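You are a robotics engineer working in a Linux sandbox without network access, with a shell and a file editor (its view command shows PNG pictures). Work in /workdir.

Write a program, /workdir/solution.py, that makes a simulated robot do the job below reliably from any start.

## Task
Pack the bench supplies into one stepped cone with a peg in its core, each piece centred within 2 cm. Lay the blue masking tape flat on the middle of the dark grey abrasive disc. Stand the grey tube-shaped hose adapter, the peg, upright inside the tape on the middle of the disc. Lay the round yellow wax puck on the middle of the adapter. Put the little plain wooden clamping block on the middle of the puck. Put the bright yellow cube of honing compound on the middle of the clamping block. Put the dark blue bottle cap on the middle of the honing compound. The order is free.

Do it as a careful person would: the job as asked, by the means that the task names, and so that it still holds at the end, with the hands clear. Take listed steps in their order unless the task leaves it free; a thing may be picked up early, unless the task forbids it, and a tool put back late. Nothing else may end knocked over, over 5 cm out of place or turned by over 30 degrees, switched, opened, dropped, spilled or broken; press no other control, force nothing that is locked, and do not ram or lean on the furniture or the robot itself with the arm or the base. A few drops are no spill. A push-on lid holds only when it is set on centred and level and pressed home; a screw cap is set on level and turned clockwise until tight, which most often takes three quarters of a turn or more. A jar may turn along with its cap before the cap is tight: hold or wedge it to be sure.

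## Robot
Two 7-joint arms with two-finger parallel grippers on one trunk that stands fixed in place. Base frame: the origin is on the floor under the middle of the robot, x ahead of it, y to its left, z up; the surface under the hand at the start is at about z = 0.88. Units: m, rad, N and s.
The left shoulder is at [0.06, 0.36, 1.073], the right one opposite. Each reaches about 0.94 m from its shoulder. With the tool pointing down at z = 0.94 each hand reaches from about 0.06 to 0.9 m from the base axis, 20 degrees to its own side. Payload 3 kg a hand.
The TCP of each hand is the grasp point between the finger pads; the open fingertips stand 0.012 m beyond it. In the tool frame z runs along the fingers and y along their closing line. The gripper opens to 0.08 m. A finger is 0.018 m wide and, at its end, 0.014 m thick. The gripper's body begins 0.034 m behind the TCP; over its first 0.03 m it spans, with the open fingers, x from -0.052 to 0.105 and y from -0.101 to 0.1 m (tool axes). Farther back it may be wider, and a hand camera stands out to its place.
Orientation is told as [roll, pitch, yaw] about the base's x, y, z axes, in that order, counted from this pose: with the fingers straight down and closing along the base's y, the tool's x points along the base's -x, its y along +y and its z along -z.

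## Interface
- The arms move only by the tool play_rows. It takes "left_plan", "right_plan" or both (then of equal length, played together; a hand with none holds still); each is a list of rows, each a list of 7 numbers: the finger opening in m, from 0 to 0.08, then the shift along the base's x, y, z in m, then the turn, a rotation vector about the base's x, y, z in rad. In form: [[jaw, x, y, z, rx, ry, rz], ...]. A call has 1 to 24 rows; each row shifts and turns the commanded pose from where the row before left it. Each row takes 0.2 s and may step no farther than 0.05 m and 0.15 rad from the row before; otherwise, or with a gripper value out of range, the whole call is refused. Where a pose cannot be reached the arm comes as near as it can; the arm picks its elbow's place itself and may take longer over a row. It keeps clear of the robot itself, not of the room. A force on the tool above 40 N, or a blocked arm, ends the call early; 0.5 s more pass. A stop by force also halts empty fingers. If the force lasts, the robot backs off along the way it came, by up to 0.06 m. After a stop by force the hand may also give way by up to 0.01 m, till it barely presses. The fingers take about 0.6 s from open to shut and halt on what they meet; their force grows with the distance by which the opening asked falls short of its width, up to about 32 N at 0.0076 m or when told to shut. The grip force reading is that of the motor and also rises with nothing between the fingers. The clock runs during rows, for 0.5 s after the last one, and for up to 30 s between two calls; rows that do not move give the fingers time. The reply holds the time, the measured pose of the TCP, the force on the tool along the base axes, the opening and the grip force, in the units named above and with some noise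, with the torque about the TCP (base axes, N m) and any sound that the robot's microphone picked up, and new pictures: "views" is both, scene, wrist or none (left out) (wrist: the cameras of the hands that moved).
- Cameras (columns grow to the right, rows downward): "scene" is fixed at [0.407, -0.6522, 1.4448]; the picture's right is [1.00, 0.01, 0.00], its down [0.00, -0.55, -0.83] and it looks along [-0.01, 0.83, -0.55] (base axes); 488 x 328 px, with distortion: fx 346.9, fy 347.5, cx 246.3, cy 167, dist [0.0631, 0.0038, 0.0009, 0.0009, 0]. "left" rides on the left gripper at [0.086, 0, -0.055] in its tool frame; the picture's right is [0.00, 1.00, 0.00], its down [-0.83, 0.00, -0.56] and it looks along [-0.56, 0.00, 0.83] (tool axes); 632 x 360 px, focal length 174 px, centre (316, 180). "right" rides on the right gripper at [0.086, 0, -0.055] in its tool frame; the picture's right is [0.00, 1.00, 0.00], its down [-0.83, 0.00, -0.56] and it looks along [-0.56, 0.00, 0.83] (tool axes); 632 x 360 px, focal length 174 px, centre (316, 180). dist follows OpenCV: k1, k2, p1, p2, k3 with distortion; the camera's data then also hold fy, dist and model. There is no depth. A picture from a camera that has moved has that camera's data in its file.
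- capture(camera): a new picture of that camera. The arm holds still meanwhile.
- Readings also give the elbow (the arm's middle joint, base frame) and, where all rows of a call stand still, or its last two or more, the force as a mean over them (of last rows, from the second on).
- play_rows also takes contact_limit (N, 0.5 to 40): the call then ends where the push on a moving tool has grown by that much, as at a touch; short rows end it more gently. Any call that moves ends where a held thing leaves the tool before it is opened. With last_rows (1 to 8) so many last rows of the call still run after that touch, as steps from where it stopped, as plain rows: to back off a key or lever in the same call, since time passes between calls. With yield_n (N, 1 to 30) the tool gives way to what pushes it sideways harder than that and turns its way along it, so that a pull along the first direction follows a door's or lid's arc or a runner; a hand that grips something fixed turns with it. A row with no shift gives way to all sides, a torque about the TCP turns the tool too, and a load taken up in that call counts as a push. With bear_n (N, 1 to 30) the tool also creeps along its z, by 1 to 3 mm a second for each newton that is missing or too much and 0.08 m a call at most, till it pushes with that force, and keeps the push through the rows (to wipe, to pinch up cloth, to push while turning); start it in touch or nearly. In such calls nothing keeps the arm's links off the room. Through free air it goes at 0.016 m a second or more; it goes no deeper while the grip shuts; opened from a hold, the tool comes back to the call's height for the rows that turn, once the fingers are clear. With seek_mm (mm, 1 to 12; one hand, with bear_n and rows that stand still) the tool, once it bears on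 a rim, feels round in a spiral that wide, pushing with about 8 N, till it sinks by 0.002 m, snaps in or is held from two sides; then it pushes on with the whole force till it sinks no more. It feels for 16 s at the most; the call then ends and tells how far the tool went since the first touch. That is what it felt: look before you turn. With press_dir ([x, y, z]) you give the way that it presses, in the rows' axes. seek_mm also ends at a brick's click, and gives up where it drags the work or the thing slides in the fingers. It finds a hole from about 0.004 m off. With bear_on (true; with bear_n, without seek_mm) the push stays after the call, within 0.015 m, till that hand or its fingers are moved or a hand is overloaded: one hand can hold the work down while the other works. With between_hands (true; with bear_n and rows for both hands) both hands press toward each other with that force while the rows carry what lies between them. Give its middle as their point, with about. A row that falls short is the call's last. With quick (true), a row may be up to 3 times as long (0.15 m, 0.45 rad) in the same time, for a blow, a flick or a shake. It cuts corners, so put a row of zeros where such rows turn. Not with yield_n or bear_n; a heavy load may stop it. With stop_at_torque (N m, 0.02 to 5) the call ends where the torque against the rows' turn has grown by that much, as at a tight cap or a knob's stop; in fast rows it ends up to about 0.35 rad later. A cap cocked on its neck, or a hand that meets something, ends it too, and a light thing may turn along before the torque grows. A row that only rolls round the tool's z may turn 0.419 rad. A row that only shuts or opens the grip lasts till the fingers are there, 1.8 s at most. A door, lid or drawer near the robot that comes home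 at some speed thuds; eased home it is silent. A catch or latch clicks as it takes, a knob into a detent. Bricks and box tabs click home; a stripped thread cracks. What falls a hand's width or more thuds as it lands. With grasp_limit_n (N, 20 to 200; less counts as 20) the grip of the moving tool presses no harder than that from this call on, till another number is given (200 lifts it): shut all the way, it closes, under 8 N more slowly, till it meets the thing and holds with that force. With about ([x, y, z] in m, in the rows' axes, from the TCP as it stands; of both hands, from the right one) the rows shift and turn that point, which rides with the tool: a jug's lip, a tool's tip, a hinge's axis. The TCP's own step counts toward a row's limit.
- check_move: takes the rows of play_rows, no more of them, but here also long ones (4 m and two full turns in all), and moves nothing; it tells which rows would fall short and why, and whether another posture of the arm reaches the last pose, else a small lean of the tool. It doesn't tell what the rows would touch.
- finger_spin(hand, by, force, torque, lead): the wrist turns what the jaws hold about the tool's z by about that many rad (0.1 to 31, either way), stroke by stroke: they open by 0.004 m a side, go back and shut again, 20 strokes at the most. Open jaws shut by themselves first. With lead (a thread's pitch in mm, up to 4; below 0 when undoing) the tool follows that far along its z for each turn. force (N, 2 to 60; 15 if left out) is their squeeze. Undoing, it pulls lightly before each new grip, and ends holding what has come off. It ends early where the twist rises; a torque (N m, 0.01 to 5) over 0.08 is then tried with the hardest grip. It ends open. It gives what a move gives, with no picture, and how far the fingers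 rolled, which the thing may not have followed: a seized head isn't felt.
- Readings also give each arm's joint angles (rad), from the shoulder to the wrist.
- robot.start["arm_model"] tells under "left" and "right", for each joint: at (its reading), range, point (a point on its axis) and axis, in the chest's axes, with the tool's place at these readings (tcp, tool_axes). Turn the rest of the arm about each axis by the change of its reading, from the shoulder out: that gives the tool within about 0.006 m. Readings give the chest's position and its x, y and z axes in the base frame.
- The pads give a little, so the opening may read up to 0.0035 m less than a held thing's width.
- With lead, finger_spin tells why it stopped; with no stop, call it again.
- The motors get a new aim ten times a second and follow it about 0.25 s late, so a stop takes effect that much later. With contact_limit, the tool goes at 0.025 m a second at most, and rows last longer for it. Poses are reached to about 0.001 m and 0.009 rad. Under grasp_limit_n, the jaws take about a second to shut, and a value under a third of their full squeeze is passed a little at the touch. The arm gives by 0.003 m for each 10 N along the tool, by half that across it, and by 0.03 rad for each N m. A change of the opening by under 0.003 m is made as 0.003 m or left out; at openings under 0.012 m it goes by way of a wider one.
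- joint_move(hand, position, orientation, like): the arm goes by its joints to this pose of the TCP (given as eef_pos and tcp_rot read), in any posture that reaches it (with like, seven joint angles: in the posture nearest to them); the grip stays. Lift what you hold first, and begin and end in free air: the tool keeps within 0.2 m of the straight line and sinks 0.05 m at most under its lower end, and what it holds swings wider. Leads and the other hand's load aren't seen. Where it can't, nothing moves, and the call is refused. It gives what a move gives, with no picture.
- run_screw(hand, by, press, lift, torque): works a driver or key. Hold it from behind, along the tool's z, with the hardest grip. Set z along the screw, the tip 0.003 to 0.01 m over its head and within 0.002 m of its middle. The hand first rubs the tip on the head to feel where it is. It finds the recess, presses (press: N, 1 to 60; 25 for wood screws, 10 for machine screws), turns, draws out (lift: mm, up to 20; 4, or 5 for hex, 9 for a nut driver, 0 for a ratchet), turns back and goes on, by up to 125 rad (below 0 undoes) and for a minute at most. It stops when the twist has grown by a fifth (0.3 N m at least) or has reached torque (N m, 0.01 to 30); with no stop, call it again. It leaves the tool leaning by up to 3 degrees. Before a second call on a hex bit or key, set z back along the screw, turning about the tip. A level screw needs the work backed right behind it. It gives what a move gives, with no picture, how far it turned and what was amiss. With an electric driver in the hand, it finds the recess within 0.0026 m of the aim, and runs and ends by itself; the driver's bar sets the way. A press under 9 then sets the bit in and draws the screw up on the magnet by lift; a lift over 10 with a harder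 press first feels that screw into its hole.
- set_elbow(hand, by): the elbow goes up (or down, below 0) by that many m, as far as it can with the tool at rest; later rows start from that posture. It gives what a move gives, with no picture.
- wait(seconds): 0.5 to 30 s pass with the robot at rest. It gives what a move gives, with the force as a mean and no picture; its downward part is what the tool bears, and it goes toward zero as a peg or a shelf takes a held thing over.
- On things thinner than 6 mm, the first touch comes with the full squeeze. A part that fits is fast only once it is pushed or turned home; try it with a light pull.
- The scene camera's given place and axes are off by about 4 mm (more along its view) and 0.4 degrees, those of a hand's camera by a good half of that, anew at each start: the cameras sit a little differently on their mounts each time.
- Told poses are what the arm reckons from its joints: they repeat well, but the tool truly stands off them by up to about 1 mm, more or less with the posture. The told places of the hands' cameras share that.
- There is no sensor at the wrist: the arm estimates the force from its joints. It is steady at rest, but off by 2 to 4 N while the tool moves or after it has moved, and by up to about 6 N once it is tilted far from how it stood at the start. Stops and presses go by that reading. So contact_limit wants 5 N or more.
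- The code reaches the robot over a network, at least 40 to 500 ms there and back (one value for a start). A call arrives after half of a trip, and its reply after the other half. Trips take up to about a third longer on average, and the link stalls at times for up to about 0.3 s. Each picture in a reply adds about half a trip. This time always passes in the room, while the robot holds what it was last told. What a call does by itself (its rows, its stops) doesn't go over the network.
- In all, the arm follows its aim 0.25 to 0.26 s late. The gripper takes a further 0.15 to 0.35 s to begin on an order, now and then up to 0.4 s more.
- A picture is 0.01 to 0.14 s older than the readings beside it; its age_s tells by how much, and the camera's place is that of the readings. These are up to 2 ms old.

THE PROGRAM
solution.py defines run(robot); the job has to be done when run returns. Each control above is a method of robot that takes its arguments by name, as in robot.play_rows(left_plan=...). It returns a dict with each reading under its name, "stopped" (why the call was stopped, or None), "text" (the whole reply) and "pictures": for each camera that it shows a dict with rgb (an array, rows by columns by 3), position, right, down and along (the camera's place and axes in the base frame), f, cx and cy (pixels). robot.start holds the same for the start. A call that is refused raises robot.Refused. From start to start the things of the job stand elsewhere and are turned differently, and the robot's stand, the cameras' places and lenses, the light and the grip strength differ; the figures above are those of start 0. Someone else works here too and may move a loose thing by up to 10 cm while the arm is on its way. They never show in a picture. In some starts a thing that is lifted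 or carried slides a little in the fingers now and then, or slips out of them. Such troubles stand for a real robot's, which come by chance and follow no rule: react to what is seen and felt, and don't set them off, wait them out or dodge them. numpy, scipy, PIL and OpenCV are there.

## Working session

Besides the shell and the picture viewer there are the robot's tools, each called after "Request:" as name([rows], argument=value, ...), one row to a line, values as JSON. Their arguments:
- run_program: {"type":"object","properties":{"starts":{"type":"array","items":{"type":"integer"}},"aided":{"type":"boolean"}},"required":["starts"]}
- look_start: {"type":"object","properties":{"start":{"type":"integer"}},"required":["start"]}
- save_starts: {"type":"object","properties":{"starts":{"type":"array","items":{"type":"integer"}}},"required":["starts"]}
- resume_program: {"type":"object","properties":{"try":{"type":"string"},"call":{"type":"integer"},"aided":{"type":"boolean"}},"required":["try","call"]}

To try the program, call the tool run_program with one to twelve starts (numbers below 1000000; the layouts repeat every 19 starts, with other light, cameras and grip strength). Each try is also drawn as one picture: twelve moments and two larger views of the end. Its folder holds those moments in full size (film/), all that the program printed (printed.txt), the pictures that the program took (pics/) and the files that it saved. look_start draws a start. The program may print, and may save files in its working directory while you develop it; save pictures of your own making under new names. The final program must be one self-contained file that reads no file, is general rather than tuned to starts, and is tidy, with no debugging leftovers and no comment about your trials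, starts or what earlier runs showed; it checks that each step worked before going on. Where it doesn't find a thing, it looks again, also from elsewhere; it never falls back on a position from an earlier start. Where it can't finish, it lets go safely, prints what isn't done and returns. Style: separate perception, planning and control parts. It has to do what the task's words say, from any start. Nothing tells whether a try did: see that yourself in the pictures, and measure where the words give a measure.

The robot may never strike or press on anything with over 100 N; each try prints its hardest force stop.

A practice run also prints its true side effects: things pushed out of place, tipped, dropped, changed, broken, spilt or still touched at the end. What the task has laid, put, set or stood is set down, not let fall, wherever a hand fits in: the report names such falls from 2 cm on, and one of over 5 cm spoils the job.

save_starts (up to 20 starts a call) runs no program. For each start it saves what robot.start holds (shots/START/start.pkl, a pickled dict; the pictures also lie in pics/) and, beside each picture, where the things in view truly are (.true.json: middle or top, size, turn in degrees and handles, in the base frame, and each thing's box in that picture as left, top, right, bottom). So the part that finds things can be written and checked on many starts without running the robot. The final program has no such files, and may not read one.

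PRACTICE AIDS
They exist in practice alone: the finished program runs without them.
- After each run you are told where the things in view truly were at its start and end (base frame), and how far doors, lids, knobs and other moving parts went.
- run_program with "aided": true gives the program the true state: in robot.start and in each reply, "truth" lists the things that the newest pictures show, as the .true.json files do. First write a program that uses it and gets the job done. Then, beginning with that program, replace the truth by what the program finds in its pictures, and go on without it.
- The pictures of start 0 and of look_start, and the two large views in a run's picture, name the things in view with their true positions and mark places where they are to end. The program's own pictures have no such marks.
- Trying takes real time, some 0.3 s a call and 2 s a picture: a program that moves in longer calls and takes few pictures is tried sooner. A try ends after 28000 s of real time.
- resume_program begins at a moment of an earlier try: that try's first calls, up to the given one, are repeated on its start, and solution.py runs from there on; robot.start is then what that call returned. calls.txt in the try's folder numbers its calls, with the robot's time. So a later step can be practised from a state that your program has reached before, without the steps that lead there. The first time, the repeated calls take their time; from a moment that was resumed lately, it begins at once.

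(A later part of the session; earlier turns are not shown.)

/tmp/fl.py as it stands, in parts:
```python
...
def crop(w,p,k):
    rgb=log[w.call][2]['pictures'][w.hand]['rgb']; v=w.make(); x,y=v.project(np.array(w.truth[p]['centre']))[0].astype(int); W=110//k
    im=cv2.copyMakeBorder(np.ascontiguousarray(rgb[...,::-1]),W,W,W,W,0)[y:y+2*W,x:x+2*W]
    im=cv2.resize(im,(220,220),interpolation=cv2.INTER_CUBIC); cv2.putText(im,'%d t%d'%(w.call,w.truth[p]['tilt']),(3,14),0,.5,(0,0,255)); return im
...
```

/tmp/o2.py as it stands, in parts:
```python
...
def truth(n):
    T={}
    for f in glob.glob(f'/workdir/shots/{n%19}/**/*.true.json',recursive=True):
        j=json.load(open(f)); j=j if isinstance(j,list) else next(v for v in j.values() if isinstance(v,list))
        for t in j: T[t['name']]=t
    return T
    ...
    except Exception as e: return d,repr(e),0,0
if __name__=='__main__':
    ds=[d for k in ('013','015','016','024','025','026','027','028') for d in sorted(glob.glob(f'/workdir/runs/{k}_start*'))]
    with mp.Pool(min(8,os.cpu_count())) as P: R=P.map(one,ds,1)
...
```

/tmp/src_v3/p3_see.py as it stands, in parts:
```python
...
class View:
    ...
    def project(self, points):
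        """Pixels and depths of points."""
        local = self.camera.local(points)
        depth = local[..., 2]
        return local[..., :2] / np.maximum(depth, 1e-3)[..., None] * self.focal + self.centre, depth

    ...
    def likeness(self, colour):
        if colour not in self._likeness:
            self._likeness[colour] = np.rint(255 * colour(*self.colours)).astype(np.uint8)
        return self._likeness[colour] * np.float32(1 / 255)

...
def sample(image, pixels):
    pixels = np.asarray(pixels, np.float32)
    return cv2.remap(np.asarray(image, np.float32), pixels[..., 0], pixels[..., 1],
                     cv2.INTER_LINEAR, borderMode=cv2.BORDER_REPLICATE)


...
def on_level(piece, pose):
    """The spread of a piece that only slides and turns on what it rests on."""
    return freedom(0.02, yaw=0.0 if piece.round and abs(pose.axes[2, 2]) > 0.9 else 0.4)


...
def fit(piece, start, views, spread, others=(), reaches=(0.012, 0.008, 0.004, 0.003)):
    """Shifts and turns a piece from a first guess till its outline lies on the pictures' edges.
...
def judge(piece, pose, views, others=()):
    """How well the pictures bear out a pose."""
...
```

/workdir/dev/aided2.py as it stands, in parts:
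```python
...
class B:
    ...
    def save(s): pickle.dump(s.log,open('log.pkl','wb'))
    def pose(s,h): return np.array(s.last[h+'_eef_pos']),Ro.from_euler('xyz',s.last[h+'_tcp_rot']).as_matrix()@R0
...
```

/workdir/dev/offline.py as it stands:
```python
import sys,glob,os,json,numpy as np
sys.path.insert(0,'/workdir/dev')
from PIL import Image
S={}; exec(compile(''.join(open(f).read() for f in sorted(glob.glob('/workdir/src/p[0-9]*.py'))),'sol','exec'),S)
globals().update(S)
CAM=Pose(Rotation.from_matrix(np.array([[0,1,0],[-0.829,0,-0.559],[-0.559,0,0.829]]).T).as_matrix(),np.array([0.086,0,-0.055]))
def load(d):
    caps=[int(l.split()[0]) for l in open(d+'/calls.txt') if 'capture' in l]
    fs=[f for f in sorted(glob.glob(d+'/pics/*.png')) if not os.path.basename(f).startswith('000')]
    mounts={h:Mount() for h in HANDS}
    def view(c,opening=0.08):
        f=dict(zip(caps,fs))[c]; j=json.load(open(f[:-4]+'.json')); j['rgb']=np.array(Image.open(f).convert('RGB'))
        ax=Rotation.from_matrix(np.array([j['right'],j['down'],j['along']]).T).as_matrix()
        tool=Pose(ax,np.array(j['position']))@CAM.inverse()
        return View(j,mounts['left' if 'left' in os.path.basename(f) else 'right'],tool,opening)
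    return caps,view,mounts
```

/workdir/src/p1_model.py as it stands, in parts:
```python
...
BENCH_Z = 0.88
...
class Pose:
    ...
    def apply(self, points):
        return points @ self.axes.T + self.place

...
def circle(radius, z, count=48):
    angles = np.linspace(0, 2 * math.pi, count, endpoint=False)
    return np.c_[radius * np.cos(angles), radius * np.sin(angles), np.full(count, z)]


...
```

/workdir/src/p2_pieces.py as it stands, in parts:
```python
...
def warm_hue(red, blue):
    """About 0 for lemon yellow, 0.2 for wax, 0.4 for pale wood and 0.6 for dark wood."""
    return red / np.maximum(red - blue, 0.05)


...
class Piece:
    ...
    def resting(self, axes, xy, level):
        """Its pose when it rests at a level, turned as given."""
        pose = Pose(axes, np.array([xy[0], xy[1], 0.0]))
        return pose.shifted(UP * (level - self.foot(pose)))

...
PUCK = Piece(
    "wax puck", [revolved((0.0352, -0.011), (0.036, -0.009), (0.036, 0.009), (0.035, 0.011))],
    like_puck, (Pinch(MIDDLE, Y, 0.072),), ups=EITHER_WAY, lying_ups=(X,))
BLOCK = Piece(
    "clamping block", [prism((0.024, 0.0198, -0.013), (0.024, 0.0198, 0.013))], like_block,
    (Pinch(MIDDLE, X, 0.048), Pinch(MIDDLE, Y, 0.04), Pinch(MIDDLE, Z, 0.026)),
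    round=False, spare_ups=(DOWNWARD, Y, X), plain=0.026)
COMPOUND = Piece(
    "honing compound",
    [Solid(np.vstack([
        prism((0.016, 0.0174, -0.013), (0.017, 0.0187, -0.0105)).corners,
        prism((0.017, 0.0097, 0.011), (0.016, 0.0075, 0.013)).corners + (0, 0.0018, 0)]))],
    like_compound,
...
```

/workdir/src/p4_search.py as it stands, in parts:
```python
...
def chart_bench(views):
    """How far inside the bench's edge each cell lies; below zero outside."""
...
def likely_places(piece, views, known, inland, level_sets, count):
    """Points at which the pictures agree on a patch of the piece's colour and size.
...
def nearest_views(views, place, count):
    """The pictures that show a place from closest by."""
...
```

Request:
run_program(starts=[760014,760015,760016,760017,760018])

```text
start 760014: the program ran to its end; ended at 645 s after 322 calls; force stops 0; side effects: none; picture: runs/032_start760014/film.png
truly, at the start (base frame, m): masking tape middle [0.499, 0.296, 0.892], turned 10.0 degrees; abrasive disc middle [0.504, 0.0, 0.884], turned -90.0 degrees; hose adapter middle [0.505, 0.474, 0.925], turned 26.0 degrees; beeswax puck middle [0.482, -0.189, 0.891], turned -69.0 degrees; clamping block middle [0.506, -0.308, 0.893], turned 84.0 degrees; honing compound middle [0.375, -0.129, 0.893], turned -136.0 degrees; lid middle [0.584, -0.28, 0.888], turned -90.0 degrees; walnut panel middle [0.713, -0.24, 0.889], turned -90.0 degrees; worn carbide insert middle [0.629, 0.22, 0.954], turned -108.0 degrees; sanding block middle [0.688, -0.4, 0.895], turned -5.0 degrees; helical cutterhead middle [0.629, 0.23, 0.923], turned -90.0 degrees; wax tin lid middle [0.608, -0.5, 0.916], turned -90.0 degrees; wax tin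 middle [0.608, -0.5, 0.899], turned -90.0 degrees; cutterhead cradle middle [0.629, 0.22, 0.903], turned -90.0 degrees; beech blank middle [0.478, -0.48, 0.9], turned -85.0 degrees; carbide insert middle [0.612, -0.02, 0.885], turned -81.0 degrees
truly, at the end (base frame, m): masking tape middle [0.503, 0.0, 0.901], turned -20.0 degrees; abrasive disc middle [0.504, 0.0, 0.884], turned -90.0 degrees; hose adapter middle [0.503, 0.0, 0.934], turned -1.0 degrees; beeswax puck middle [0.502, -0.001, 0.99], turned -68.0 degrees; clamping block middle [0.502, -0.001, 1.014], turned 115.0 degrees; honing compound middle [0.502, 0.0, 1.04], turned -137.0 degrees; lid middle [0.502, 0.0, 1.061], turned -50.0 degrees; beech blank middle [0.478, -0.48, 0.9], turned -85.0 degrees; wax tin lid middle [0.608, -0.5, 0.916], turned -90.0 degrees; wax tin middle [0.608, -0.5, 0.899], turned -90.0 degrees; waterstone middle [0.624, 0.51, 0.898], turned -90.0 degrees; wooden mallet middle [0.598, -0.66, 0.91], turned 2.0 degrees; pine board middle [0.515, 0.89, 0.894], turned -90.0 degrees; bench chisel middle [0.709, 0.504, 0.891], turned 180.0 degrees
Searching for wax puck.
Searching for wax puck.
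Searching for wax puck.
Taking the masking tape to the stack.
Taking the hose adapter to the stack.
Setback: the hose adapter is not where it was.
Taking the hose adapter to the stack.
Taking the wax puck to the stack.
Taking the clamping block to the stack.
The clamping block has slid in the fingers.
Taking the honing compound to the stack.
Taking the bottle cap to the stack.
The stack is complete.

start 760015: the program ran to its end; ended at 386 s after 200 calls; force stops 0; side effects: none; picture: runs/032_start760015/film.png
truly, at the start (base frame, m): masking tape middle [0.541, 0.23, 0.892], turned 167.0 degrees; abrasive disc middle [0.435, 0.047, 0.884], turned 103.0 degrees; hose adapter middle [0.576, 0.516, 0.925], turned 10.0 degrees; beeswax puck middle [0.452, -0.137, 0.891], turned 139.0 degrees; clamping block middle [0.597, -0.072, 0.893], turned -109.0 degrees; honing compound middle [0.497, -0.248, 0.893], turned 152.0 degrees; lid middle [0.58, -0.234, 0.888], turned -90.0 degrees; worn carbide insert middle [0.679, 0.22, 0.954], turned -108.0 degrees; helical cutterhead middle [0.679, 0.23, 0.923], turned -90.0 degrees; walnut panel middle [0.709, -0.194, 0.889], turned -90.0 degrees; carbide insert middle [0.662, -0.02, 0.885], turned -81.0 degrees; cutterhead cradle middle [0.679, 0.22, 0.903], turned -90.0 degrees; carbide insert middle [0.686, -0.02, 0.885], turned -63.0 degrees; insert tray middle [0.674, 0.0, 0.888], turned -90.0 degrees; carbide insert middle [0.662, 0.02, 0.885], turned -90.0 degrees; waterstone middle [0.674, 0.51, 0.898], turned -90.0 degrees
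truly, at the end (base frame, m): masking tape middle [0.434, 0.046, 0.901], turned 168.0 degrees; abrasive disc middle [0.435, 0.047, 0.884], turned 103.0 degrees; hose adapter middle [0.436, 0.046, 0.934], turned -20.0 degrees; beeswax puck middle [0.434, 0.047, 0.99], turned 139.0 degrees; clamping block middle [0.434, 0.047, 1.014], turned -108.0 degrees; honing compound middle [0.434, 0.049, 1.04], turned -148.0 degrees; lid middle [0.433, 0.046, 1.061], turned -29.0 degrees; beech blank middle [0.474, -0.434, 0.9], turned -85.0 degrees; wax tin lid middle [0.604, -0.454, 0.916], turned -90.0 degrees; wax tin middle [0.604, -0.454, 0.899], turned -90.0 degrees; wooden mallet middle [0.594, -0.614, 0.91], turned 2.0 degrees; waterstone middle [0.674, 0.51, 0.898], turned -90.0 degrees
Taking the masking tape to the stack.
Taking the hose adapter to the stack.
Taking the wax puck to the stack.
Setback: the wax puck is not where it was.
Taking the wax puck to the stack.
Taking the clamping block to the stack.
Taking the honing compound to the stack.
The honing compound has slid in the fingers.
Taking the bottle cap to the stack.
The stack is complete.

start 760016: the program ran to its end; ended at 327 s after 191 calls; force stops 0; side effects: none; picture: runs/032_start760016/film.png
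truly, at the start (base frame, m): masking tape middle [0.512, 0.126, 0.892], turned 112.0 degrees; abrasive disc middle [0.465, -0.087, 0.884], turned 171.0 degrees; hose adapter middle [0.462, 0.418, 0.925], turned -87.0 degrees; beeswax puck middle [0.581, -0.236, 0.891], turned -12.0 degrees; clamping block middle [0.623, -0.396, 0.893], turned -132.0 degrees; honing compound middle [0.473, -0.312, 0.893], turned -51.0 degrees; lid middle [0.63, -0.33, 0.888], turned -90.0 degrees; beech blank middle [0.524, -0.53, 0.9], turned -85.0 degrees; wax tin lid middle [0.654, -0.55, 0.916], turned -90.0 degrees; worn carbide insert middle [0.679, 0.17, 0.954], turned -108.0 degrees; sanding block middle [0.734, -0.45, 0.895], turned -5.0 degrees; wax tin middle [0.654, -0.55, 0.899], turned -90.0 degrees; helical cutterhead middle [0.679, 0.18, 0.923], turned -90.0 degrees; walnut panel middle [0.759, -0.29, 0.889], turned -90.0 degrees; cutterhead cradle middle [0.679, 0.17, 0.903], turned -90.0 degrees; carbide insert middle [0.662, -0.03, 0.885], turned -90.0 degrees
truly, at the end (base frame, m): masking tape middle [0.465, -0.087, 0.901], turned 109.0 degrees; abrasive disc middle [0.465, -0.087, 0.884], turned 171.0 degrees; hose adapter middle [0.465, -0.086, 0.934], turned -147.0 degrees; beeswax puck middle [0.463, -0.088, 0.99], turned -96.0 degrees; clamping block middle [0.463, -0.088, 1.014], turned -72.0 degrees; honing compound middle [0.464, -0.088, 1.04], turned -50.0 degrees; lid middle [0.464, -0.088, 1.061], turned -60.0 degrees; beech blank middle [0.524, -0.53, 0.9], turned -85.0 degrees; wax tin lid middle [0.654, -0.55, 0.916], turned -90.0 degrees; wax tin middle [0.654, -0.55, 0.899], turned -90.0 degrees; waterstone middle [0.674, 0.46, 0.898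], turned -90.0 degrees
Taking the masking tape to the stack.
Taking the hose adapter to the stack.
Taking the wax puck to the stack.
Setback: the wax puck is not where it was.
Taking the wax puck to the stack.
Taking the clamping block to the stack.
Taking the honing compound to the stack.
Taking the bottle cap to the stack.
The stack is complete.

start 760017: the program ran to its end; ended at 321 s after 170 calls; force stops 0; side effects: none; picture: runs/032_start760017/film.png
truly, at the start (base frame, m): masking tape middle [0.5, 0.159, 0.892], turned -90.0 degrees; abrasive disc middle [0.529, -0.004, 0.884], turned -16.0 degrees; hose adapter middle [0.506, 0.497, 0.925], turned 24.0 degrees; beeswax puck middle [0.446, -0.209, 0.891], turned -150.0 degrees; clamping block middle [0.814, -0.106, 0.893], turned 101.0 degrees; honing compound middle [0.421, -0.341, 0.893], turned -172.0 degrees; lid middle [0.58, -0.291, 0.888], turned -90.0 degrees; worn carbide insert middle [0.679, 0.27, 0.954], turned -108.0 degrees; helical cutterhead middle [0.679, 0.28, 0.923], turned -90.0 degrees; cutterhead cradle middle [0.679, 0.27, 0.903], turned -90.0 degrees; walnut panel middle [0.709, -0.251, 0.889], turned -90.0 degrees; carbide insert middle [0.662, 0.07, 0.885], turned -90.0 degrees; carbide insert middle [0.686, 0.07, 0.885], turned -72.0 degrees; insert tray middle [0.674, 0.05, 0.888], turned -90.0 degrees; carbide insert middle [0.662, 0.03, 0.885], turned -81.0 degrees; sanding block middle [0.684, -0.411, 0.895], turned -5.0 degrees
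truly, at the end (base frame, m): masking tape middle [0.529, -0.004, 0.901], turned -90.0 degrees; abrasive disc middle [0.529, -0.004, 0.884], turned -16.0 degrees; hose adapter middle [0.529, -0.004, 0.934], turned -6.0 degrees; beeswax puck middle [0.528, -0.005, 0.99], turned -145.0 degrees; clamping block middle [0.529, -0.003, 1.014], turned 138.0 degrees; honing compound middle [0.531, -0.004, 1.04], turned -51.0 degrees; lid middle [0.53, -0.005, 1.061], turned -64.0 degrees; beech blank middle [0.474, -0.491, 0.9], turned -85.0 degrees; wax tin lid middle [0.604, -0.511, 0.916], turned -90.0 degrees; wax tin middle [0.604, -0.511, 0.899], turned -90.0 degrees; waterstone middle [0.674, 0.56, 0.898], turned -90.0 degrees; wooden mallet middle [0.594, -0.671, 0.91], turned 2.0 degrees; sanding block middle [0.684, -0.411, 0.895], turned -5.0 degrees
Taking the masking tape to the stack.
Taking the hose adapter to the stack.
Taking the wax puck to the stack.
The wax puck has slid in the fingers.
Taking the clamping block to the stack.
Taking the honing compound to the stack.
Taking the bottle cap to the stack.
The stack is complete.

start 760018: the program ran to its end; ended at 301 s after 166 calls; force stops 0; side effects: none; picture: runs/032_start760018/film.png
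truly, at the start (base frame, m): masking tape middle [0.391, 0.047, 0.892], turned -78.0 degrees; abrasive disc middle [0.486, -0.146, 0.884], turned 16.0 degrees; hose adapter middle [0.43, 0.387, 0.925], turned -97.0 degrees; beeswax puck middle [0.359, -0.445, 0.891], turned 112.0 degrees; clamping block middle [0.548, -0.317, 0.893], turned -43.0 degrees; honing compound middle [0.533, -0.513, 0.893], turned 28.0 degrees; lid middle [0.53, -0.402, 0.888], turned -90.0 degrees; beech blank middle [0.424, -0.602, 0.9], turned -85.0 degrees; walnut panel middle [0.659, -0.362, 0.889], turned -90.0 degrees; wax tin lid middle [0.554, -0.622, 0.916], turned -90.0 degrees; sanding block middle [0.634, -0.522, 0.895], turned -5.0 degrees; worn carbide insert middle [0.629, 0.17, 0.954], turned -108.0 degrees; wax tin middle [0.554, -0.622, 0.899], turned -90.0 degrees; carbide insert middle [0.612, -0.03, 0.885], turned -90.0 degrees; helical cutterhead middle [0.629, 0.18, 0.923], turned -90.0 degrees; carbide insert middle [0.612, -0.07, 0.885], turned -81.0 degrees
truly, at the end (base frame, m): masking tape middle [0.486, -0.148, 0.901], turned -78.0 degrees; abrasive disc middle [0.487, -0.147, 0.884], turned 16.0 degrees; hose adapter middle [0.487, -0.147, 0.934], turned -127.0 degrees; beeswax puck middle [0.486, -0.147, 0.99], turned 172.0 degrees; clamping block middle [0.486, -0.148, 1.014], turned -133.0 degrees; honing compound middle [0.486, -0.148, 1.04], turned -61.0 degrees; lid middle [0.487, -0.147, 1.061], turned -56.0 degrees; beech blank middle [0.424, -0.602, 0.9], turned -85.0 degrees; wax tin lid middle [0.554, -0.622, 0.916], turned -90.0 degrees; wax tin middle [0.554, -0.622, 0.899], turned -90.0 degrees; sanding block middle [0.634, -0.522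, 0.895], turned -5.0 degrees; wooden mallet middle [0.544, -0.782, 0.91], turned 2.0 degrees
Taking the masking tape to the stack.
Taking the hose adapter to the stack.
Taking the wax puck to the stack.
Taking the clamping block to the stack.
Taking the honing compound to the stack.
Taking the bottle cap to the stack.
The stack is complete.
```

```bash
cd /workdir; cmp solution.py dev/solution_v3.py && echo "final file unchanged"; grep -c "truth\|pickle\|open(" solution.py; grep -h "slipped out" runs/03[0-2]_start*/printed.txt | sort | uniq -c; grep -l "has slid" runs/03[0-2]_start*/printed.txt | wc -l; tail -12 solution.py
```

```text
final file unchanged
0
      1 Setback: the honing compound slipped out of the fingers.
      1 Setback: the wax puck slipped out of the fingers.
7

def names(pieces):
    return ", ".join(piece.name for piece in pieces)


def run(robot):
    job = Job(robot)
    try:
        job.build()
    except Exception as error:    # whatever went wrong, the hands still have to let go safely
        print(f"Stopping: {error}.")
    job.finish()
```

```bash
cd /workdir; cat > /tmp/o5.py <<'EOF'
exec(open('/workdir/dev/offline.py').read())
caps,view,mounts=load('/workdir/runs/032_start760014')
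vs=[view(c) for c in caps[:16]]
print({h:np.median(m.woods,axis=0).round(3) for h,m in mounts.items()})
inland=chart_bench(vs)
P=PUCK.resting(np.eye(3),(0.482,-0.189),BENCH_Z)
print('places',[p.round(3) for p in likely_places(PUCK,vs,{},inland,[BENCH_Z+PUCK.height*np.array([.2,.8])],6)])
near=nearest_views(vs,P.place,5)
s=fit(PUCK,P,near,on_level(PUCK,P)); print(s.pose.place.round(4),s.match,s.fill,s.share,s.quality)
rows=[]
for v in near:
    px=v.project(P.apply(circle(0.02,0.011,24)))[0]
    c=[float(np.median(sample(pl,px[None]))) for pl in v.colours]
    j=judge(PUCK,s.pose,[v]); print('left' if v.mount is mounts['left'] else 'right',np.round(c,3),'hue',round(float(warm_hue(c[0],c[1])),3),'m',round(j.match,2),'f',round(j.fill,2))
    f=dict(zip(caps,[f for f in sorted(glob.glob('/workdir/runs/032_start760014/pics/*.png')) if '/000' not in f]))[caps[vs.index(v)]]
    x,y=v.project(P.place[None])[0][0].astype(int); box_=(x-60,y-50,x+60,y+50)
    a=Image.open(f).convert('RGB').crop(box_); b=Image.fromarray((v.likeness(like_puck)*255).astype(np.uint8)).convert('RGB').crop(box_)
    rows.append(np.vstack([np.array(a),np.array(b)]))
Image.fromarray(np.hstack(rows)).resize((1200,400),0).save('/workdir/dev/z.png')
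EOF
python3 /tmp/o5.py
```

```text
{'left': array([ 0.145, -0.186,  5.108], dtype=float32), 'right': array([ 0.158, -0.173,  5.294], dtype=float32)}
places [array([ 0.48 , -0.19 ,  0.891]), array([0.76 , 0.595, 0.891]), array([0.78 , 0.265, 0.891])]
[ 0.481  -0.1888  0.891 ] 0.3786027248058542 0.5044995976333394 1.0 0.27286417475348484
right [ 0.008 -0.42   0.076] hue 0.018 m 0.36 f 0.42
right [ 0.077 -0.435  0.037] hue 0.15 m 0.71 f 0.88
right [ 0.045 -0.462  0.109] hue 0.089 m 0.54 f 0.87
right [-0.01  -0.456  0.064] hue -0.021 m 0.17 f 0.3
right [-0.021 -0.363  0.142] hue -0.061 m 0.15 f 0.08
```

View /workdir/dev/z.png

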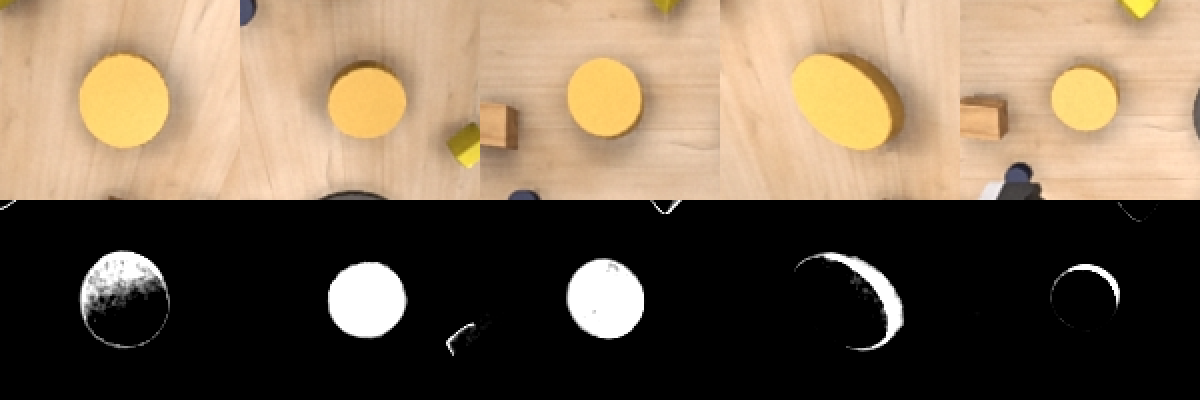

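```bash
cd /workdir; cat > /tmp/o6.py <<'EOF'
exec(open('/tmp/o2.py').read().split('def one')[0])
import pickle
NAMES={PUCK:'beeswax puck',BLOCK:'clamping block',COMPOUND:'honing compound'}
def one(d):
    caps,view,mounts=load(d); T=truth(int(d.split('start')[-1])); vs=[view(c) for c in caps[:16]]
    fs=[f for f in sorted(glob.glob(d+'/pics/*.png')) if '/000' not in f]; out=[]
    for pc,n in NAMES.items():
        c=np.array(T[n]['centre'])
        for v in nearest_views(vs,c,5):
            px=v.project(c+circle(0.3*pc.radius,pc.height/2,24))[0]
            rgb=np.array(Image.open(fs[vs.index(v)]).convert('RGB'))
            out.append((d.split('/')[-1],n,*[float(np.median(sample(rgb[...,k],px[None]))) for k in range(3)],*[float(np.median(sample(pl,px[None]))) for pl in v.colours]))
    return out
if __name__=='__main__':
    ds=[d for k in ('013','015','016','024','025','026','027','028','030','031','032') for d in sorted(glob.glob(f'/workdir/runs/{k}_start*'))]
    with mp.Pool(2) as P: R=sum(P.map(one,ds,1),[])
    pickle.dump(R,open('/tmp/cols.pkl','wb'))
    print([np.round(r[2:5]).tolist() for r in R if r[0].endswith('760014') and r[1]=='beeswax puck'])
    for n in NAMES.values():
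        A=np.array([r[2:] for r in R if r[1]==n]); hue=warm_hue(A[:,3],A[:,4])
        print(n)
        for lo,hi in ((0,200),(200,225),(225,240),(240,248),(248,252),(252,256)):
            k=(A[:,0]>=lo)&(A[:,0]<hi)
            if k.any(): print('  R',lo,hi,k.sum(),'hue',np.percentile(hue[k],[0,10,50,90,100]).round(2),'red',np.percentile(A[k,3],[0,50,100]).round(2),'sat',np.percentile(A[k,3]-A[k,4],[0,50]).round(2),'Gmax',A[k,1].max().round())
EOF
OMP_NUM_THREADS=1 OPENBLAS_NUM_THREADS=1 timeout 570 python3 /tmp/o6.py
```

```text
[[254.0, 215.0, 116.0], [254.0, 199.0, 106.0], [255.0, 207.0, 107.0], [255.0, 218.0, 114.0], [254.0, 221.0, 127.0]]
beeswax puck
  R 0 200 22 hue [0.12 0.13 0.14 0.15 0.16] red [0.06 0.08 0.09] sat [0.43 0.54] Gmax 166.0
  R 200 225 157 hue [0.1  0.12 0.14 0.15 0.16] red [0.04 0.07 0.09] sat [0.4  0.52] Gmax 193.0
  R 225 240 130 hue [0.08 0.11 0.13 0.14 0.17] red [0.03 0.06 0.09] sat [0.37 0.5 ] Gmax 204.0
  R 240 248 51 hue [0.1  0.11 0.13 0.14 0.17] red [0.04 0.06 0.09] sat [0.4 0.5] Gmax 210.0
  R 248 252 16 hue [0.12 0.12 0.13 0.14 0.15] red [0.05 0.06 0.07] sat [0.4  0.49] Gmax 211.0
  R 252 256 39 hue [-0.05  0.    0.09  0.13  0.16] red [-0.02  0.04  0.08] sat [0.35 0.45] Gmax 228.0
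clamping block
  R 0 200 195 hue [0.31 0.33 0.34 0.35 0.36] red [0.07 0.08 0.1 ] sat [0.22 0.25] Gmax 169.0
  R 200 225 181 hue [0.32 0.33 0.34 0.35 0.38] red [0.07 0.08 0.11] sat [0.21 0.24] Gmax 186.0
  R 225 240 30 hue [0.33 0.34 0.34 0.35 0.36] red [0.07 0.08 0.09] sat [0.22 0.23] Gmax 195.0
  R 240 248 3 hue [0.34 0.34 0.34 0.35 0.35] red [0.07 0.08 0.08] sat [0.21 0.22] Gmax 195.0
  R 248 252 3 hue [0.34 0.35 0.35 0.36 0.37] red [0.08 0.08 0.1 ] sat [0.23 0.23] Gmax 192.0
  R 252 256 3 hue [0.2  0.2  0.21 0.32 0.34] red [0.04 0.04 0.09] sat [0.18 0.19] Gmax 202.0
honing compound
  R 0 200 81 hue [-0.13 -0.08 -0.07 -0.06 -0.02] red [-0.07 -0.05 -0.02] sat [0.34 0.83] Gmax 189.0
  R 200 225 185 hue [-0.15 -0.08 -0.07 -0.06 -0.04] red [-0.07 -0.06 -0.04] sat [0.42 0.81] Gmax 212.0
  R 225 240 91 hue [-0.11 -0.09 -0.07 -0.06 -0.04] red [-0.08 -0.06 -0.04] sat [0.66 0.8 ] Gmax 227.0
  R 240 248 29 hue [-0.09 -0.08 -0.07 -0.06 -0.05] red [-0.07 -0.06 -0.05] sat [0.64 0.8 ] Gmax 239.0
  R 248 252 8 hue [-0.08 -0.08 -0.08 -0.06 -0.05] red [-0.06 -0.06 -0.04] sat [0.72 0.79] Gmax 234.0
  R 252 256 16 hue [-0.2  -0.12 -0.09 -0.07 -0.06] red [-0.14 -0.07 -0.05] sat [0.67 0.78] Gmax 242.0
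```

```bash
cd /workdir; ls; ls dev; wc -l src/*.py; cat src/p3_see.py
```

```text
dev
pics
runs
shots
solution.py
src
start0
aided2.py
bed.py
ctl.py
data.py
drop.py
faces_data.py
flip.py
lib.py
loads_abs.py
loads_data.py
loads_eval.py
m0.png
m1.png
m2.png
m3.png
m4.png
make.sh
offline.py
rel.py
rep.py
replay.py
scen.py
seg.sh
solution_v1.py
solution_v2.py
solution_v3.py
sub.py
tilts.py
tumble.py
wrap.py
z.png
z1.png
z2.png
  134 src/p1_model.py
  179 src/p2_pieces.py
  350 src/p3_see.py
  386 src/p4_search.py
  379 src/p5_plan.py
  440 src/p6_control.py
 1868 total


# =============================================================================
# Perception
# =============================================================================

class Mount:
    """How a hand camera truly sits against its told place, in its own axes, and its cast."""

    SPREAD = np.array([0.002, 0.002, 0.003, 0.004, 0.004, 0.004])

    def __init__(self):
        self.set(np.zeros(6))
        self.woods = []     # the colour of the bench in the first pictures, taken from high up

    def set(self, error):
        self.error = np.array(error)
        self.offset = Pose(turn(error[3:]), self.error[:3])


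class View:
    """One picture of a hand camera."""

    # Edges are told mainly by hue, since shadows and highlights shift those of brightness.
    EDGE_MIX = np.array([[1.0, 0.0, 0.1], [-1.1, -0.9, 0.1], [0.0, 1.0, 0.1]], np.float32)

    def __init__(self, picture, mount, tool, opening):
        self.mount, self.tool = mount, tool
        axes = np.array([picture["right"], picture["down"], picture["along"]], float).T
        self.told = Pose(Rotation.from_matrix(axes).as_matrix(), np.array(picture["position"]))
        self.focal = np.array([picture["f"], picture.get("fy", picture["f"])])
        self.centre = np.array([picture["cx"], picture["cy"]]) - 0.5
        rgb = cv2.GaussianBlur(np.asarray(picture["rgb"], np.float32), (0, 0), 0.6)
        self.size = np.array(rgb.shape[1::-1])
        self.gripper = [(solid, tool) for solid in finger_solids(opening) + [PALM]]
        self.open_field = self.field_without(self.gripper, 5)
        self.colours = self._against_bench(rgb)
        self.edge_colours = rgb @ self.EDGE_MIX
        self._likeness = {}

    @property
    def camera(self):
        return self.told @ self.mount.offset

    def project(self, points):
        """Pixels and depths of points."""
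        local = self.camera.local(points)
        depth = local[..., 2]
        return local[..., :2] / np.maximum(depth, 1e-3)[..., None] * self.focal + self.centre, depth

    def contains(self, pixels, border=0):
        return ((pixels >= border) & (pixels <= self.size - 1 - border)).all(axis=-1)

    def likeness(self, colour):
        if colour not in self._likeness:
            self._likeness[colour] = np.rint(255 * colour(*self.colours)).astype(np.uint8)
        return self._likeness[colour] * np.float32(1 / 255)

    def field_without(self, bodies, border):
        """Where none of the bodies stands in the picture."""
        mask = np.ones(self.size[::-1], np.uint8)
        for solid, pose in bodies:
            pixels, depth = self.project(pose.apply(solid.corners))
            if depth.min() > 0.002:
                cv2.fillConvexPoly(mask, cv2.convexHull(pixels.round().astype(np.int32)), 0)
        return cv2.erode(mask, np.ones((2 * border + 1,) * 2, np.uint8)) > 0

    def on_bench(self):
        """For each pixel, the point where its line of sight comes down to the bench's level."""
        pixels = np.dstack(np.meshgrid(*map(np.arange, self.size)))
        rays = np.dstack([(pixels - self.centre) / self.focal, np.ones(pixels.shape[:2])])
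        rays, eye = rays @ self.camera.axes.T, self.camera.place
        return eye + rays * (BENCH_Z - eye[2]) / np.minimum(rays[..., 2:], -1e-3)

    def _against_bench(self, rgb):
        """The picture's colours, freed of exposure and cast by the bench's wood."""
        logs = np.log(rgb + 6)
        planes = [logs[..., 0] - logs[..., 1], logs[..., 2] - logs[..., 1], logs[..., 1]]
        few = np.dstack(planes)[::3, ::3][self.open_field[::3, ::3]]
        woods = self.mount.woods
        if len(woods) < 8:
            woods.append(typical(few, np.array([0.16, -0.2, 5.15]), (0.12, 0.125, 0.5)))
        red, blue, light = np.median(woods, axis=0)
        light = typical(few, np.array([red, blue, light]), (0.04, 0.06, 0.45))[2]
        return [plane - np.float32(wood) for plane, wood in zip(planes, (red, blue, light))]


def typical(colours, guess, spread):
    """The median of the colours near a guess; the guess if there are few."""
    near = colours[(np.abs(colours - guess) < spread).all(axis=1)]
    return np.median(near, axis=0) if len(near) > 200 else guess


def sample(image, pixels):
    pixels = np.asarray(pixels, np.float32)
    return cv2.remap(np.asarray(image, np.float32), pixels[..., 0], pixels[..., 1],
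                     cv2.INTER_LINEAR, borderMode=cv2.BORDER_REPLICATE)


def along_polygon(points, pixels, spacing):
    """Evenly spaced points on a closed polygon, with its outward normals in the picture."""
    steps = np.roll(pixels, -1, axis=0) - pixels
    lengths = np.linalg.norm(steps, axis=1) + 1e-9
    ends = np.cumsum(lengths)
    count = int(np.clip(ends[-1] / spacing, 20, 70))
    at = (np.arange(count) + 0.5) * ends[-1] / count
    edge = np.searchsorted(ends, at)
    share = 1 - (ends[edge] - at) / lengths[edge]
    on_edge = points[edge] + share[:, None] * (np.roll(points, -1, axis=0) - points)[edge]
    normals = steps[edge][:, ::-1] * (1, -1) / lengths[edge, None]
    outward = np.sign((normals * (pixels[edge] - pixels.mean(axis=0))).sum())
    return on_edge, normals * outward


def outline(piece, pose, view, others):
    """Points of a piece's outline in its frame, their normals, and the share in sight."""
    eye = view.camera.place
    points, normals = [], []
    for part in piece.parts:
        pixels, depth = view.project(pose.apply(part.corners))
        if depth.min() < 0.015:
            return np.zeros((0, 3)), np.zeros((0, 2)), 0.0
        order = cv2.convexHull(pixels.astype(np.float32), returnPoints=False)[:, 0]
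        rim, rim_normals = along_polygon(part.corners[order], pixels[order], 3.0)
        keep = np.ones(len(rim), bool)
        for other in piece.parts:
            if other is not part:
                beyond = rim + 0.1 * (rim - pose.local(eye)) / np.linalg.norm(rim - pose.local(eye))
                keep &= ~other.hides(beyond, pose.local(eye), -1e-4)
        points.append(rim[keep])
        normals.append(rim_normals[keep])
    if piece.bore and abs(pose.local(eye)[2]) > 0.3 * np.linalg.norm(pose.local(eye)):
        ring = circle(piece.bore, math.copysign(piece.height / 2, pose.local(eye)[2]))
        rim, rim_normals = along_polygon(ring, view.project(pose.apply(ring))[0], 3.0)
        points.append(rim)
        normals.append(-rim_normals)
    points, normals = np.vstack(points), np.vstack(normals)
    seen = in_sight(pose.apply(points), view, others)
    return points[seen], normals[seen], seen.mean()


def in_sight(points, view, others):
    eye = view.camera.place
    pixels, depth = view.project(points)
    seen = view.contains(pixels, 3) & (depth > 0.015)
    for solid, pose in view.gripper + others:
        if seen.any():
            seen[seen] = ~solid.hides(pose.local(points[seen]), pose.local(eye), 0.0015)
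    return seen


@dataclass
class Edges:
    """Where a picture shows a piece's edge, across each point of its expected outline."""
    view: View
    points: np.ndarray
    normals: np.ndarray
    pixels: np.ndarray
    weights: np.ndarray
    share: float

    def misses(self, pose):
        return ((self.view.project(pose.apply(self.points))[0] - self.pixels) * self.normals).sum(1)


def find_edges(piece, pose, view, others, reach):
    """Looks up to `reach` metres to either side of the outline for where its colour ends."""
    points, normals, share = outline(piece, pose, view, others)
    if len(points) < 6:
        return None
    pixels, depth = view.project(pose.apply(points))
    span = float(np.clip(reach * view.focal[0] / depth.mean(), 2.5, 22))
    offsets = np.arange(-math.ceil(span) - 4, math.ceil(span) + 4.1, 0.5)
    lines = pixels[:, None] + offsets[None, :, None] * normals[:, None]
    like = ndimage.uniform_filter1d(sample(view.likeness(piece.colour), lines), 3, axis=1)
    ending = np.clip(np.roll(like, 5, axis=1) - np.roll(like, -5, axis=1), 0, 1)
    if piece.pale:
        light = sample(view.colours[2], lines)
        darkening = ramp(np.roll(light, 3, axis=1) - np.roll(light, -3, axis=1), 0.1, 0.6)
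        ending = np.maximum(ending, darkening * np.roll(like, 5, axis=1))
    colours = sample(view.edge_colours, lines)
    steep = np.linalg.norm(np.roll(colours, -1, axis=1) - np.roll(colours, 1, axis=1), axis=2)
    score = ending * np.sqrt(steep) * np.exp(-0.5 * (offsets / span) ** 2) * (abs(offsets) <= span)
    rows = np.arange(len(points))
    rough = np.clip(score.argmax(axis=1), 4, len(offsets) - 5)
    near = rough[:, None] + np.arange(-3, 4)
    pull = steep[rows[:, None], near]
    pull = np.clip(pull - 0.6 * pull.max(axis=1, keepdims=True), 0, None) + 1e-6
    found = (offsets[near] * pull).sum(axis=1) / pull.sum(axis=1)
    weights = ramp(ending[rows, rough], 0.15, 0.6) * (score.max(axis=1) > 0)
    return Edges(view, points, normals, pixels + found[:, None] * normals, weights, share)


@dataclass
class Sighting:
    pose: Pose
    match: float    # share of the outline in sight on which the pictures show its edge
    fill: float     # how much its face has its colour
    share: float    # share of the outline in sight in the best picture

    @property
    def quality(self):
        return self.match * ramp(self.fill, 0.0, 0.7) * ramp(self.share, 0.05, 0.3)


UNSEEN = Sighting(None, 0.0, 0.0, 0.0)


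def best_of(sightings):
    return max(sightings, key=lambda sighting: sighting.quality, default=UNSEEN)


def freedom(slide, rise=0.0, yaw=0.0, lean=0.0):
    """The spread of a pose along and about the base's axes."""
    return np.diag([slide, slide, rise, lean, lean, yaw])


def on_level(piece, pose):
    """The spread of a piece that only slides and turns on what it rests on."""
    return freedom(0.02, yaw=0.0 if piece.round and abs(pose.axes[2, 2]) > 0.9 else 0.4)


def in_fingers(tool):
    """The spread of a piece that may have slid between the pads."""
    x, y, z = tool.axes.T
    spread = np.zeros((6, 6))
    spread[:3, :3] = np.c_[0.004 * x, 0.001 * y, 0.005 * z]
    spread[3:, 3:] = np.c_[0.01 * x, 0.08 * y, 0.02 * z]
    return spread


def fit(piece, start, views, spread, others=(), reaches=(0.012, 0.008, 0.004, 0.003)):
    """Shifts and turns a piece from a first guess till its outline lies on the pictures' edges.

    The columns of `spread` are the likely ways of change, as shift and turn.
    """
    others, amounts, pose = list(others), np.zeros(6), start
    for reach in reaches:
        edges = [e for v in views if (e := find_edges(piece, pose, v, others, reach))]
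        for blur in (4.0, 2.0, 1.0):
            normal, gradient = np.eye(6), -amounts
            for edge in edges:
                misses, slopes = edge.misses(pose), edge_slopes(edge, pose) @ spread
                scale = max(0.7, blur * 100 * reach)
                weights = edge.weights / (1 + (misses / scale) ** 2) ** 2
                normal = normal + slopes.T @ (slopes * weights[:, None])
                gradient = gradient - slopes.T @ (misses * weights)
            amounts = amounts + np.linalg.solve(normal, gradient)
            change = spread @ amounts
            pose = Pose(turn(change[3:]) @ start.axes, start.place + change[:3])
    return judge(piece, pose, views, others)


def edge_slopes(edge, pose):
    """How the outline moves across itself, in pixels, as the piece shifts and turns."""
    camera, arms = edge.view.camera, edge.points @ pose.axes.T
    local = camera.local(arms + pose.place)
    across = edge.normals * edge.view.focal / local[:, 2:]
    by_shift = np.c_[across, -(across * local[:, :2]).sum(1) / local[:, 2]] @ camera.axes.T
    return np.c_[by_shift, np.cross(arms, by_shift)]


def judge(piece, pose, views, others=()):
    """How well the pictures bear out a pose."""
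    hits, total, coloured, probed, share = 0.0, 0, 0.0, 0, 0.0
    for view in views:
        edge = find_edges(piece, pose, view, list(others), 0.004)
        if edge is None:
            continue
        rim = pose.apply(edge.points)
        slack = 0.9 + 0.0008 * view.focal[0] / view.project(rim)[1].mean()
        hits += (edge.weights * ramp(np.abs(edge.misses(pose)), 1.5 * slack, 0.7 * slack)).sum()
        total += len(rim)
        share = max(share, edge.share)
        outward = edge.normals @ view.camera.axes[:, :2].T
        face = rim - np.array([0.003, 0.006, 0.009])[:, None, None] * outward
        bare = in_sight(face.reshape(-1, 3), view, list(others)).reshape(face.shape[:2])
        coloured += sample(view.likeness(piece.colour), view.project(face)[0])[bare].sum()
        probed += bare.sum()
    return Sighting(pose, hits / max(total, 1), float(coloured + 2) / (probed + 4), share)


def extents(piece, pose, view):
    """How far a piece reaches in a picture toward each of some sides, in focal lengths."""
    pixels = view.project(pose.apply(piece.corners))[0]
    return (pixels / view.focal @ circle(1.0, 0.0, 12)[:, :2].T).max(axis=0)


def contrast(piece, pose, views, others):
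    """The share of an outline that lies on a sharp edge of any colours, as even glare leaves it."""
    sharp = []
    for view in views:
        points, normals, _ = outline(piece, pose, view, others)
        if len(points):
            pixels = view.project(pose.apply(points))[0]
            colours = sample(view.edge_colours,
                             pixels[:, None] + np.arange(-7, 8)[:, None] * normals[:, None])
            steep = np.linalg.norm(colours[:, 2:] - colours[:, :-2], axis=2)
            needed = np.maximum(0.8 * steep.max(axis=1), 2.5 * np.median(steep, axis=1))
            sharp.extend(steep[:, 4:9].max(axis=1) > np.maximum(needed, 2.0))
    return sum(sharp) / (len(sharp) + 1)


def unevenness(piece, pose, views, others):
    """How much the middle of a piece's upper end varies in brightness, by grain or by a hollow.

    Gives a value for each picture that shows it from above, near by but clear of the hand's shadow.
    """
    x, y = 0.45 * piece.corners.max(axis=0)[:2]
    face = patch((-x, x), (-y, y), math.copysign(piece.height / 2, pose.axes[2, 2]), 0.001)
    values = []
    for view in views:
        sight = view.camera.place - pose.place
        if (0.16 < np.linalg.norm(sight) < 0.26 and unit(sight)[2] > 0.6
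                and in_sight(pose.apply(face), view, others).all()):
            light = sample(view.colours[2], view.project(pose.apply(face))[0][None])[0]
            values.append(np.std(light - face @ np.linalg.lstsq(face, light, rcond=None)[0]))
    return values


def calibrate(mounts, views, poses):
    """Refines the cameras' mounts and the places of the pieces on the bench together."""
    pieces = list(poses)

    def unpack(values):
        for k, mount in enumerate(mounts):
            mount.set(values[6 * k:6 * k + 6] * Mount.SPREAD)
        changes = values[6 * len(mounts):].reshape(-1, 3) * (0.01, 0.01, 0.3)
        return {piece: Pose(turn(UP * yaw) @ poses[piece].axes, poses[piece].place + (x, y, 0))
                for piece, (x, y, yaw) in zip(pieces, changes)}

    def misses(values, edges):
        moved = unpack(values)
        return np.concatenate([3 * values] + [e.weights * e.misses(moved[p]) for p, e in edges])

    values = np.concatenate([m.error / Mount.SPREAD for m in mounts] + [np.zeros(3 * len(pieces))])
    for reach in (0.008, 0.004):
        moved = unpack(values)
        edges = [(piece, edge) for piece in pieces for view in views
                 if (edge := find_edges(piece, moved[piece], view, solids(moved, piece), reach))
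                 and edge.weights.mean() > 0.5]
        values = least_squares(misses, values, args=(edges,), loss="soft_l1", f_scale=0.7,
                               max_nfev=12).x
    return unpack(values)


def solids(poses, leave_out=None):
    """The bodies of the pieces whose poses are known."""
    return [(part, pose) for piece, pose in poses.items() if piece is not leave_out
            for part in piece.parts]
```

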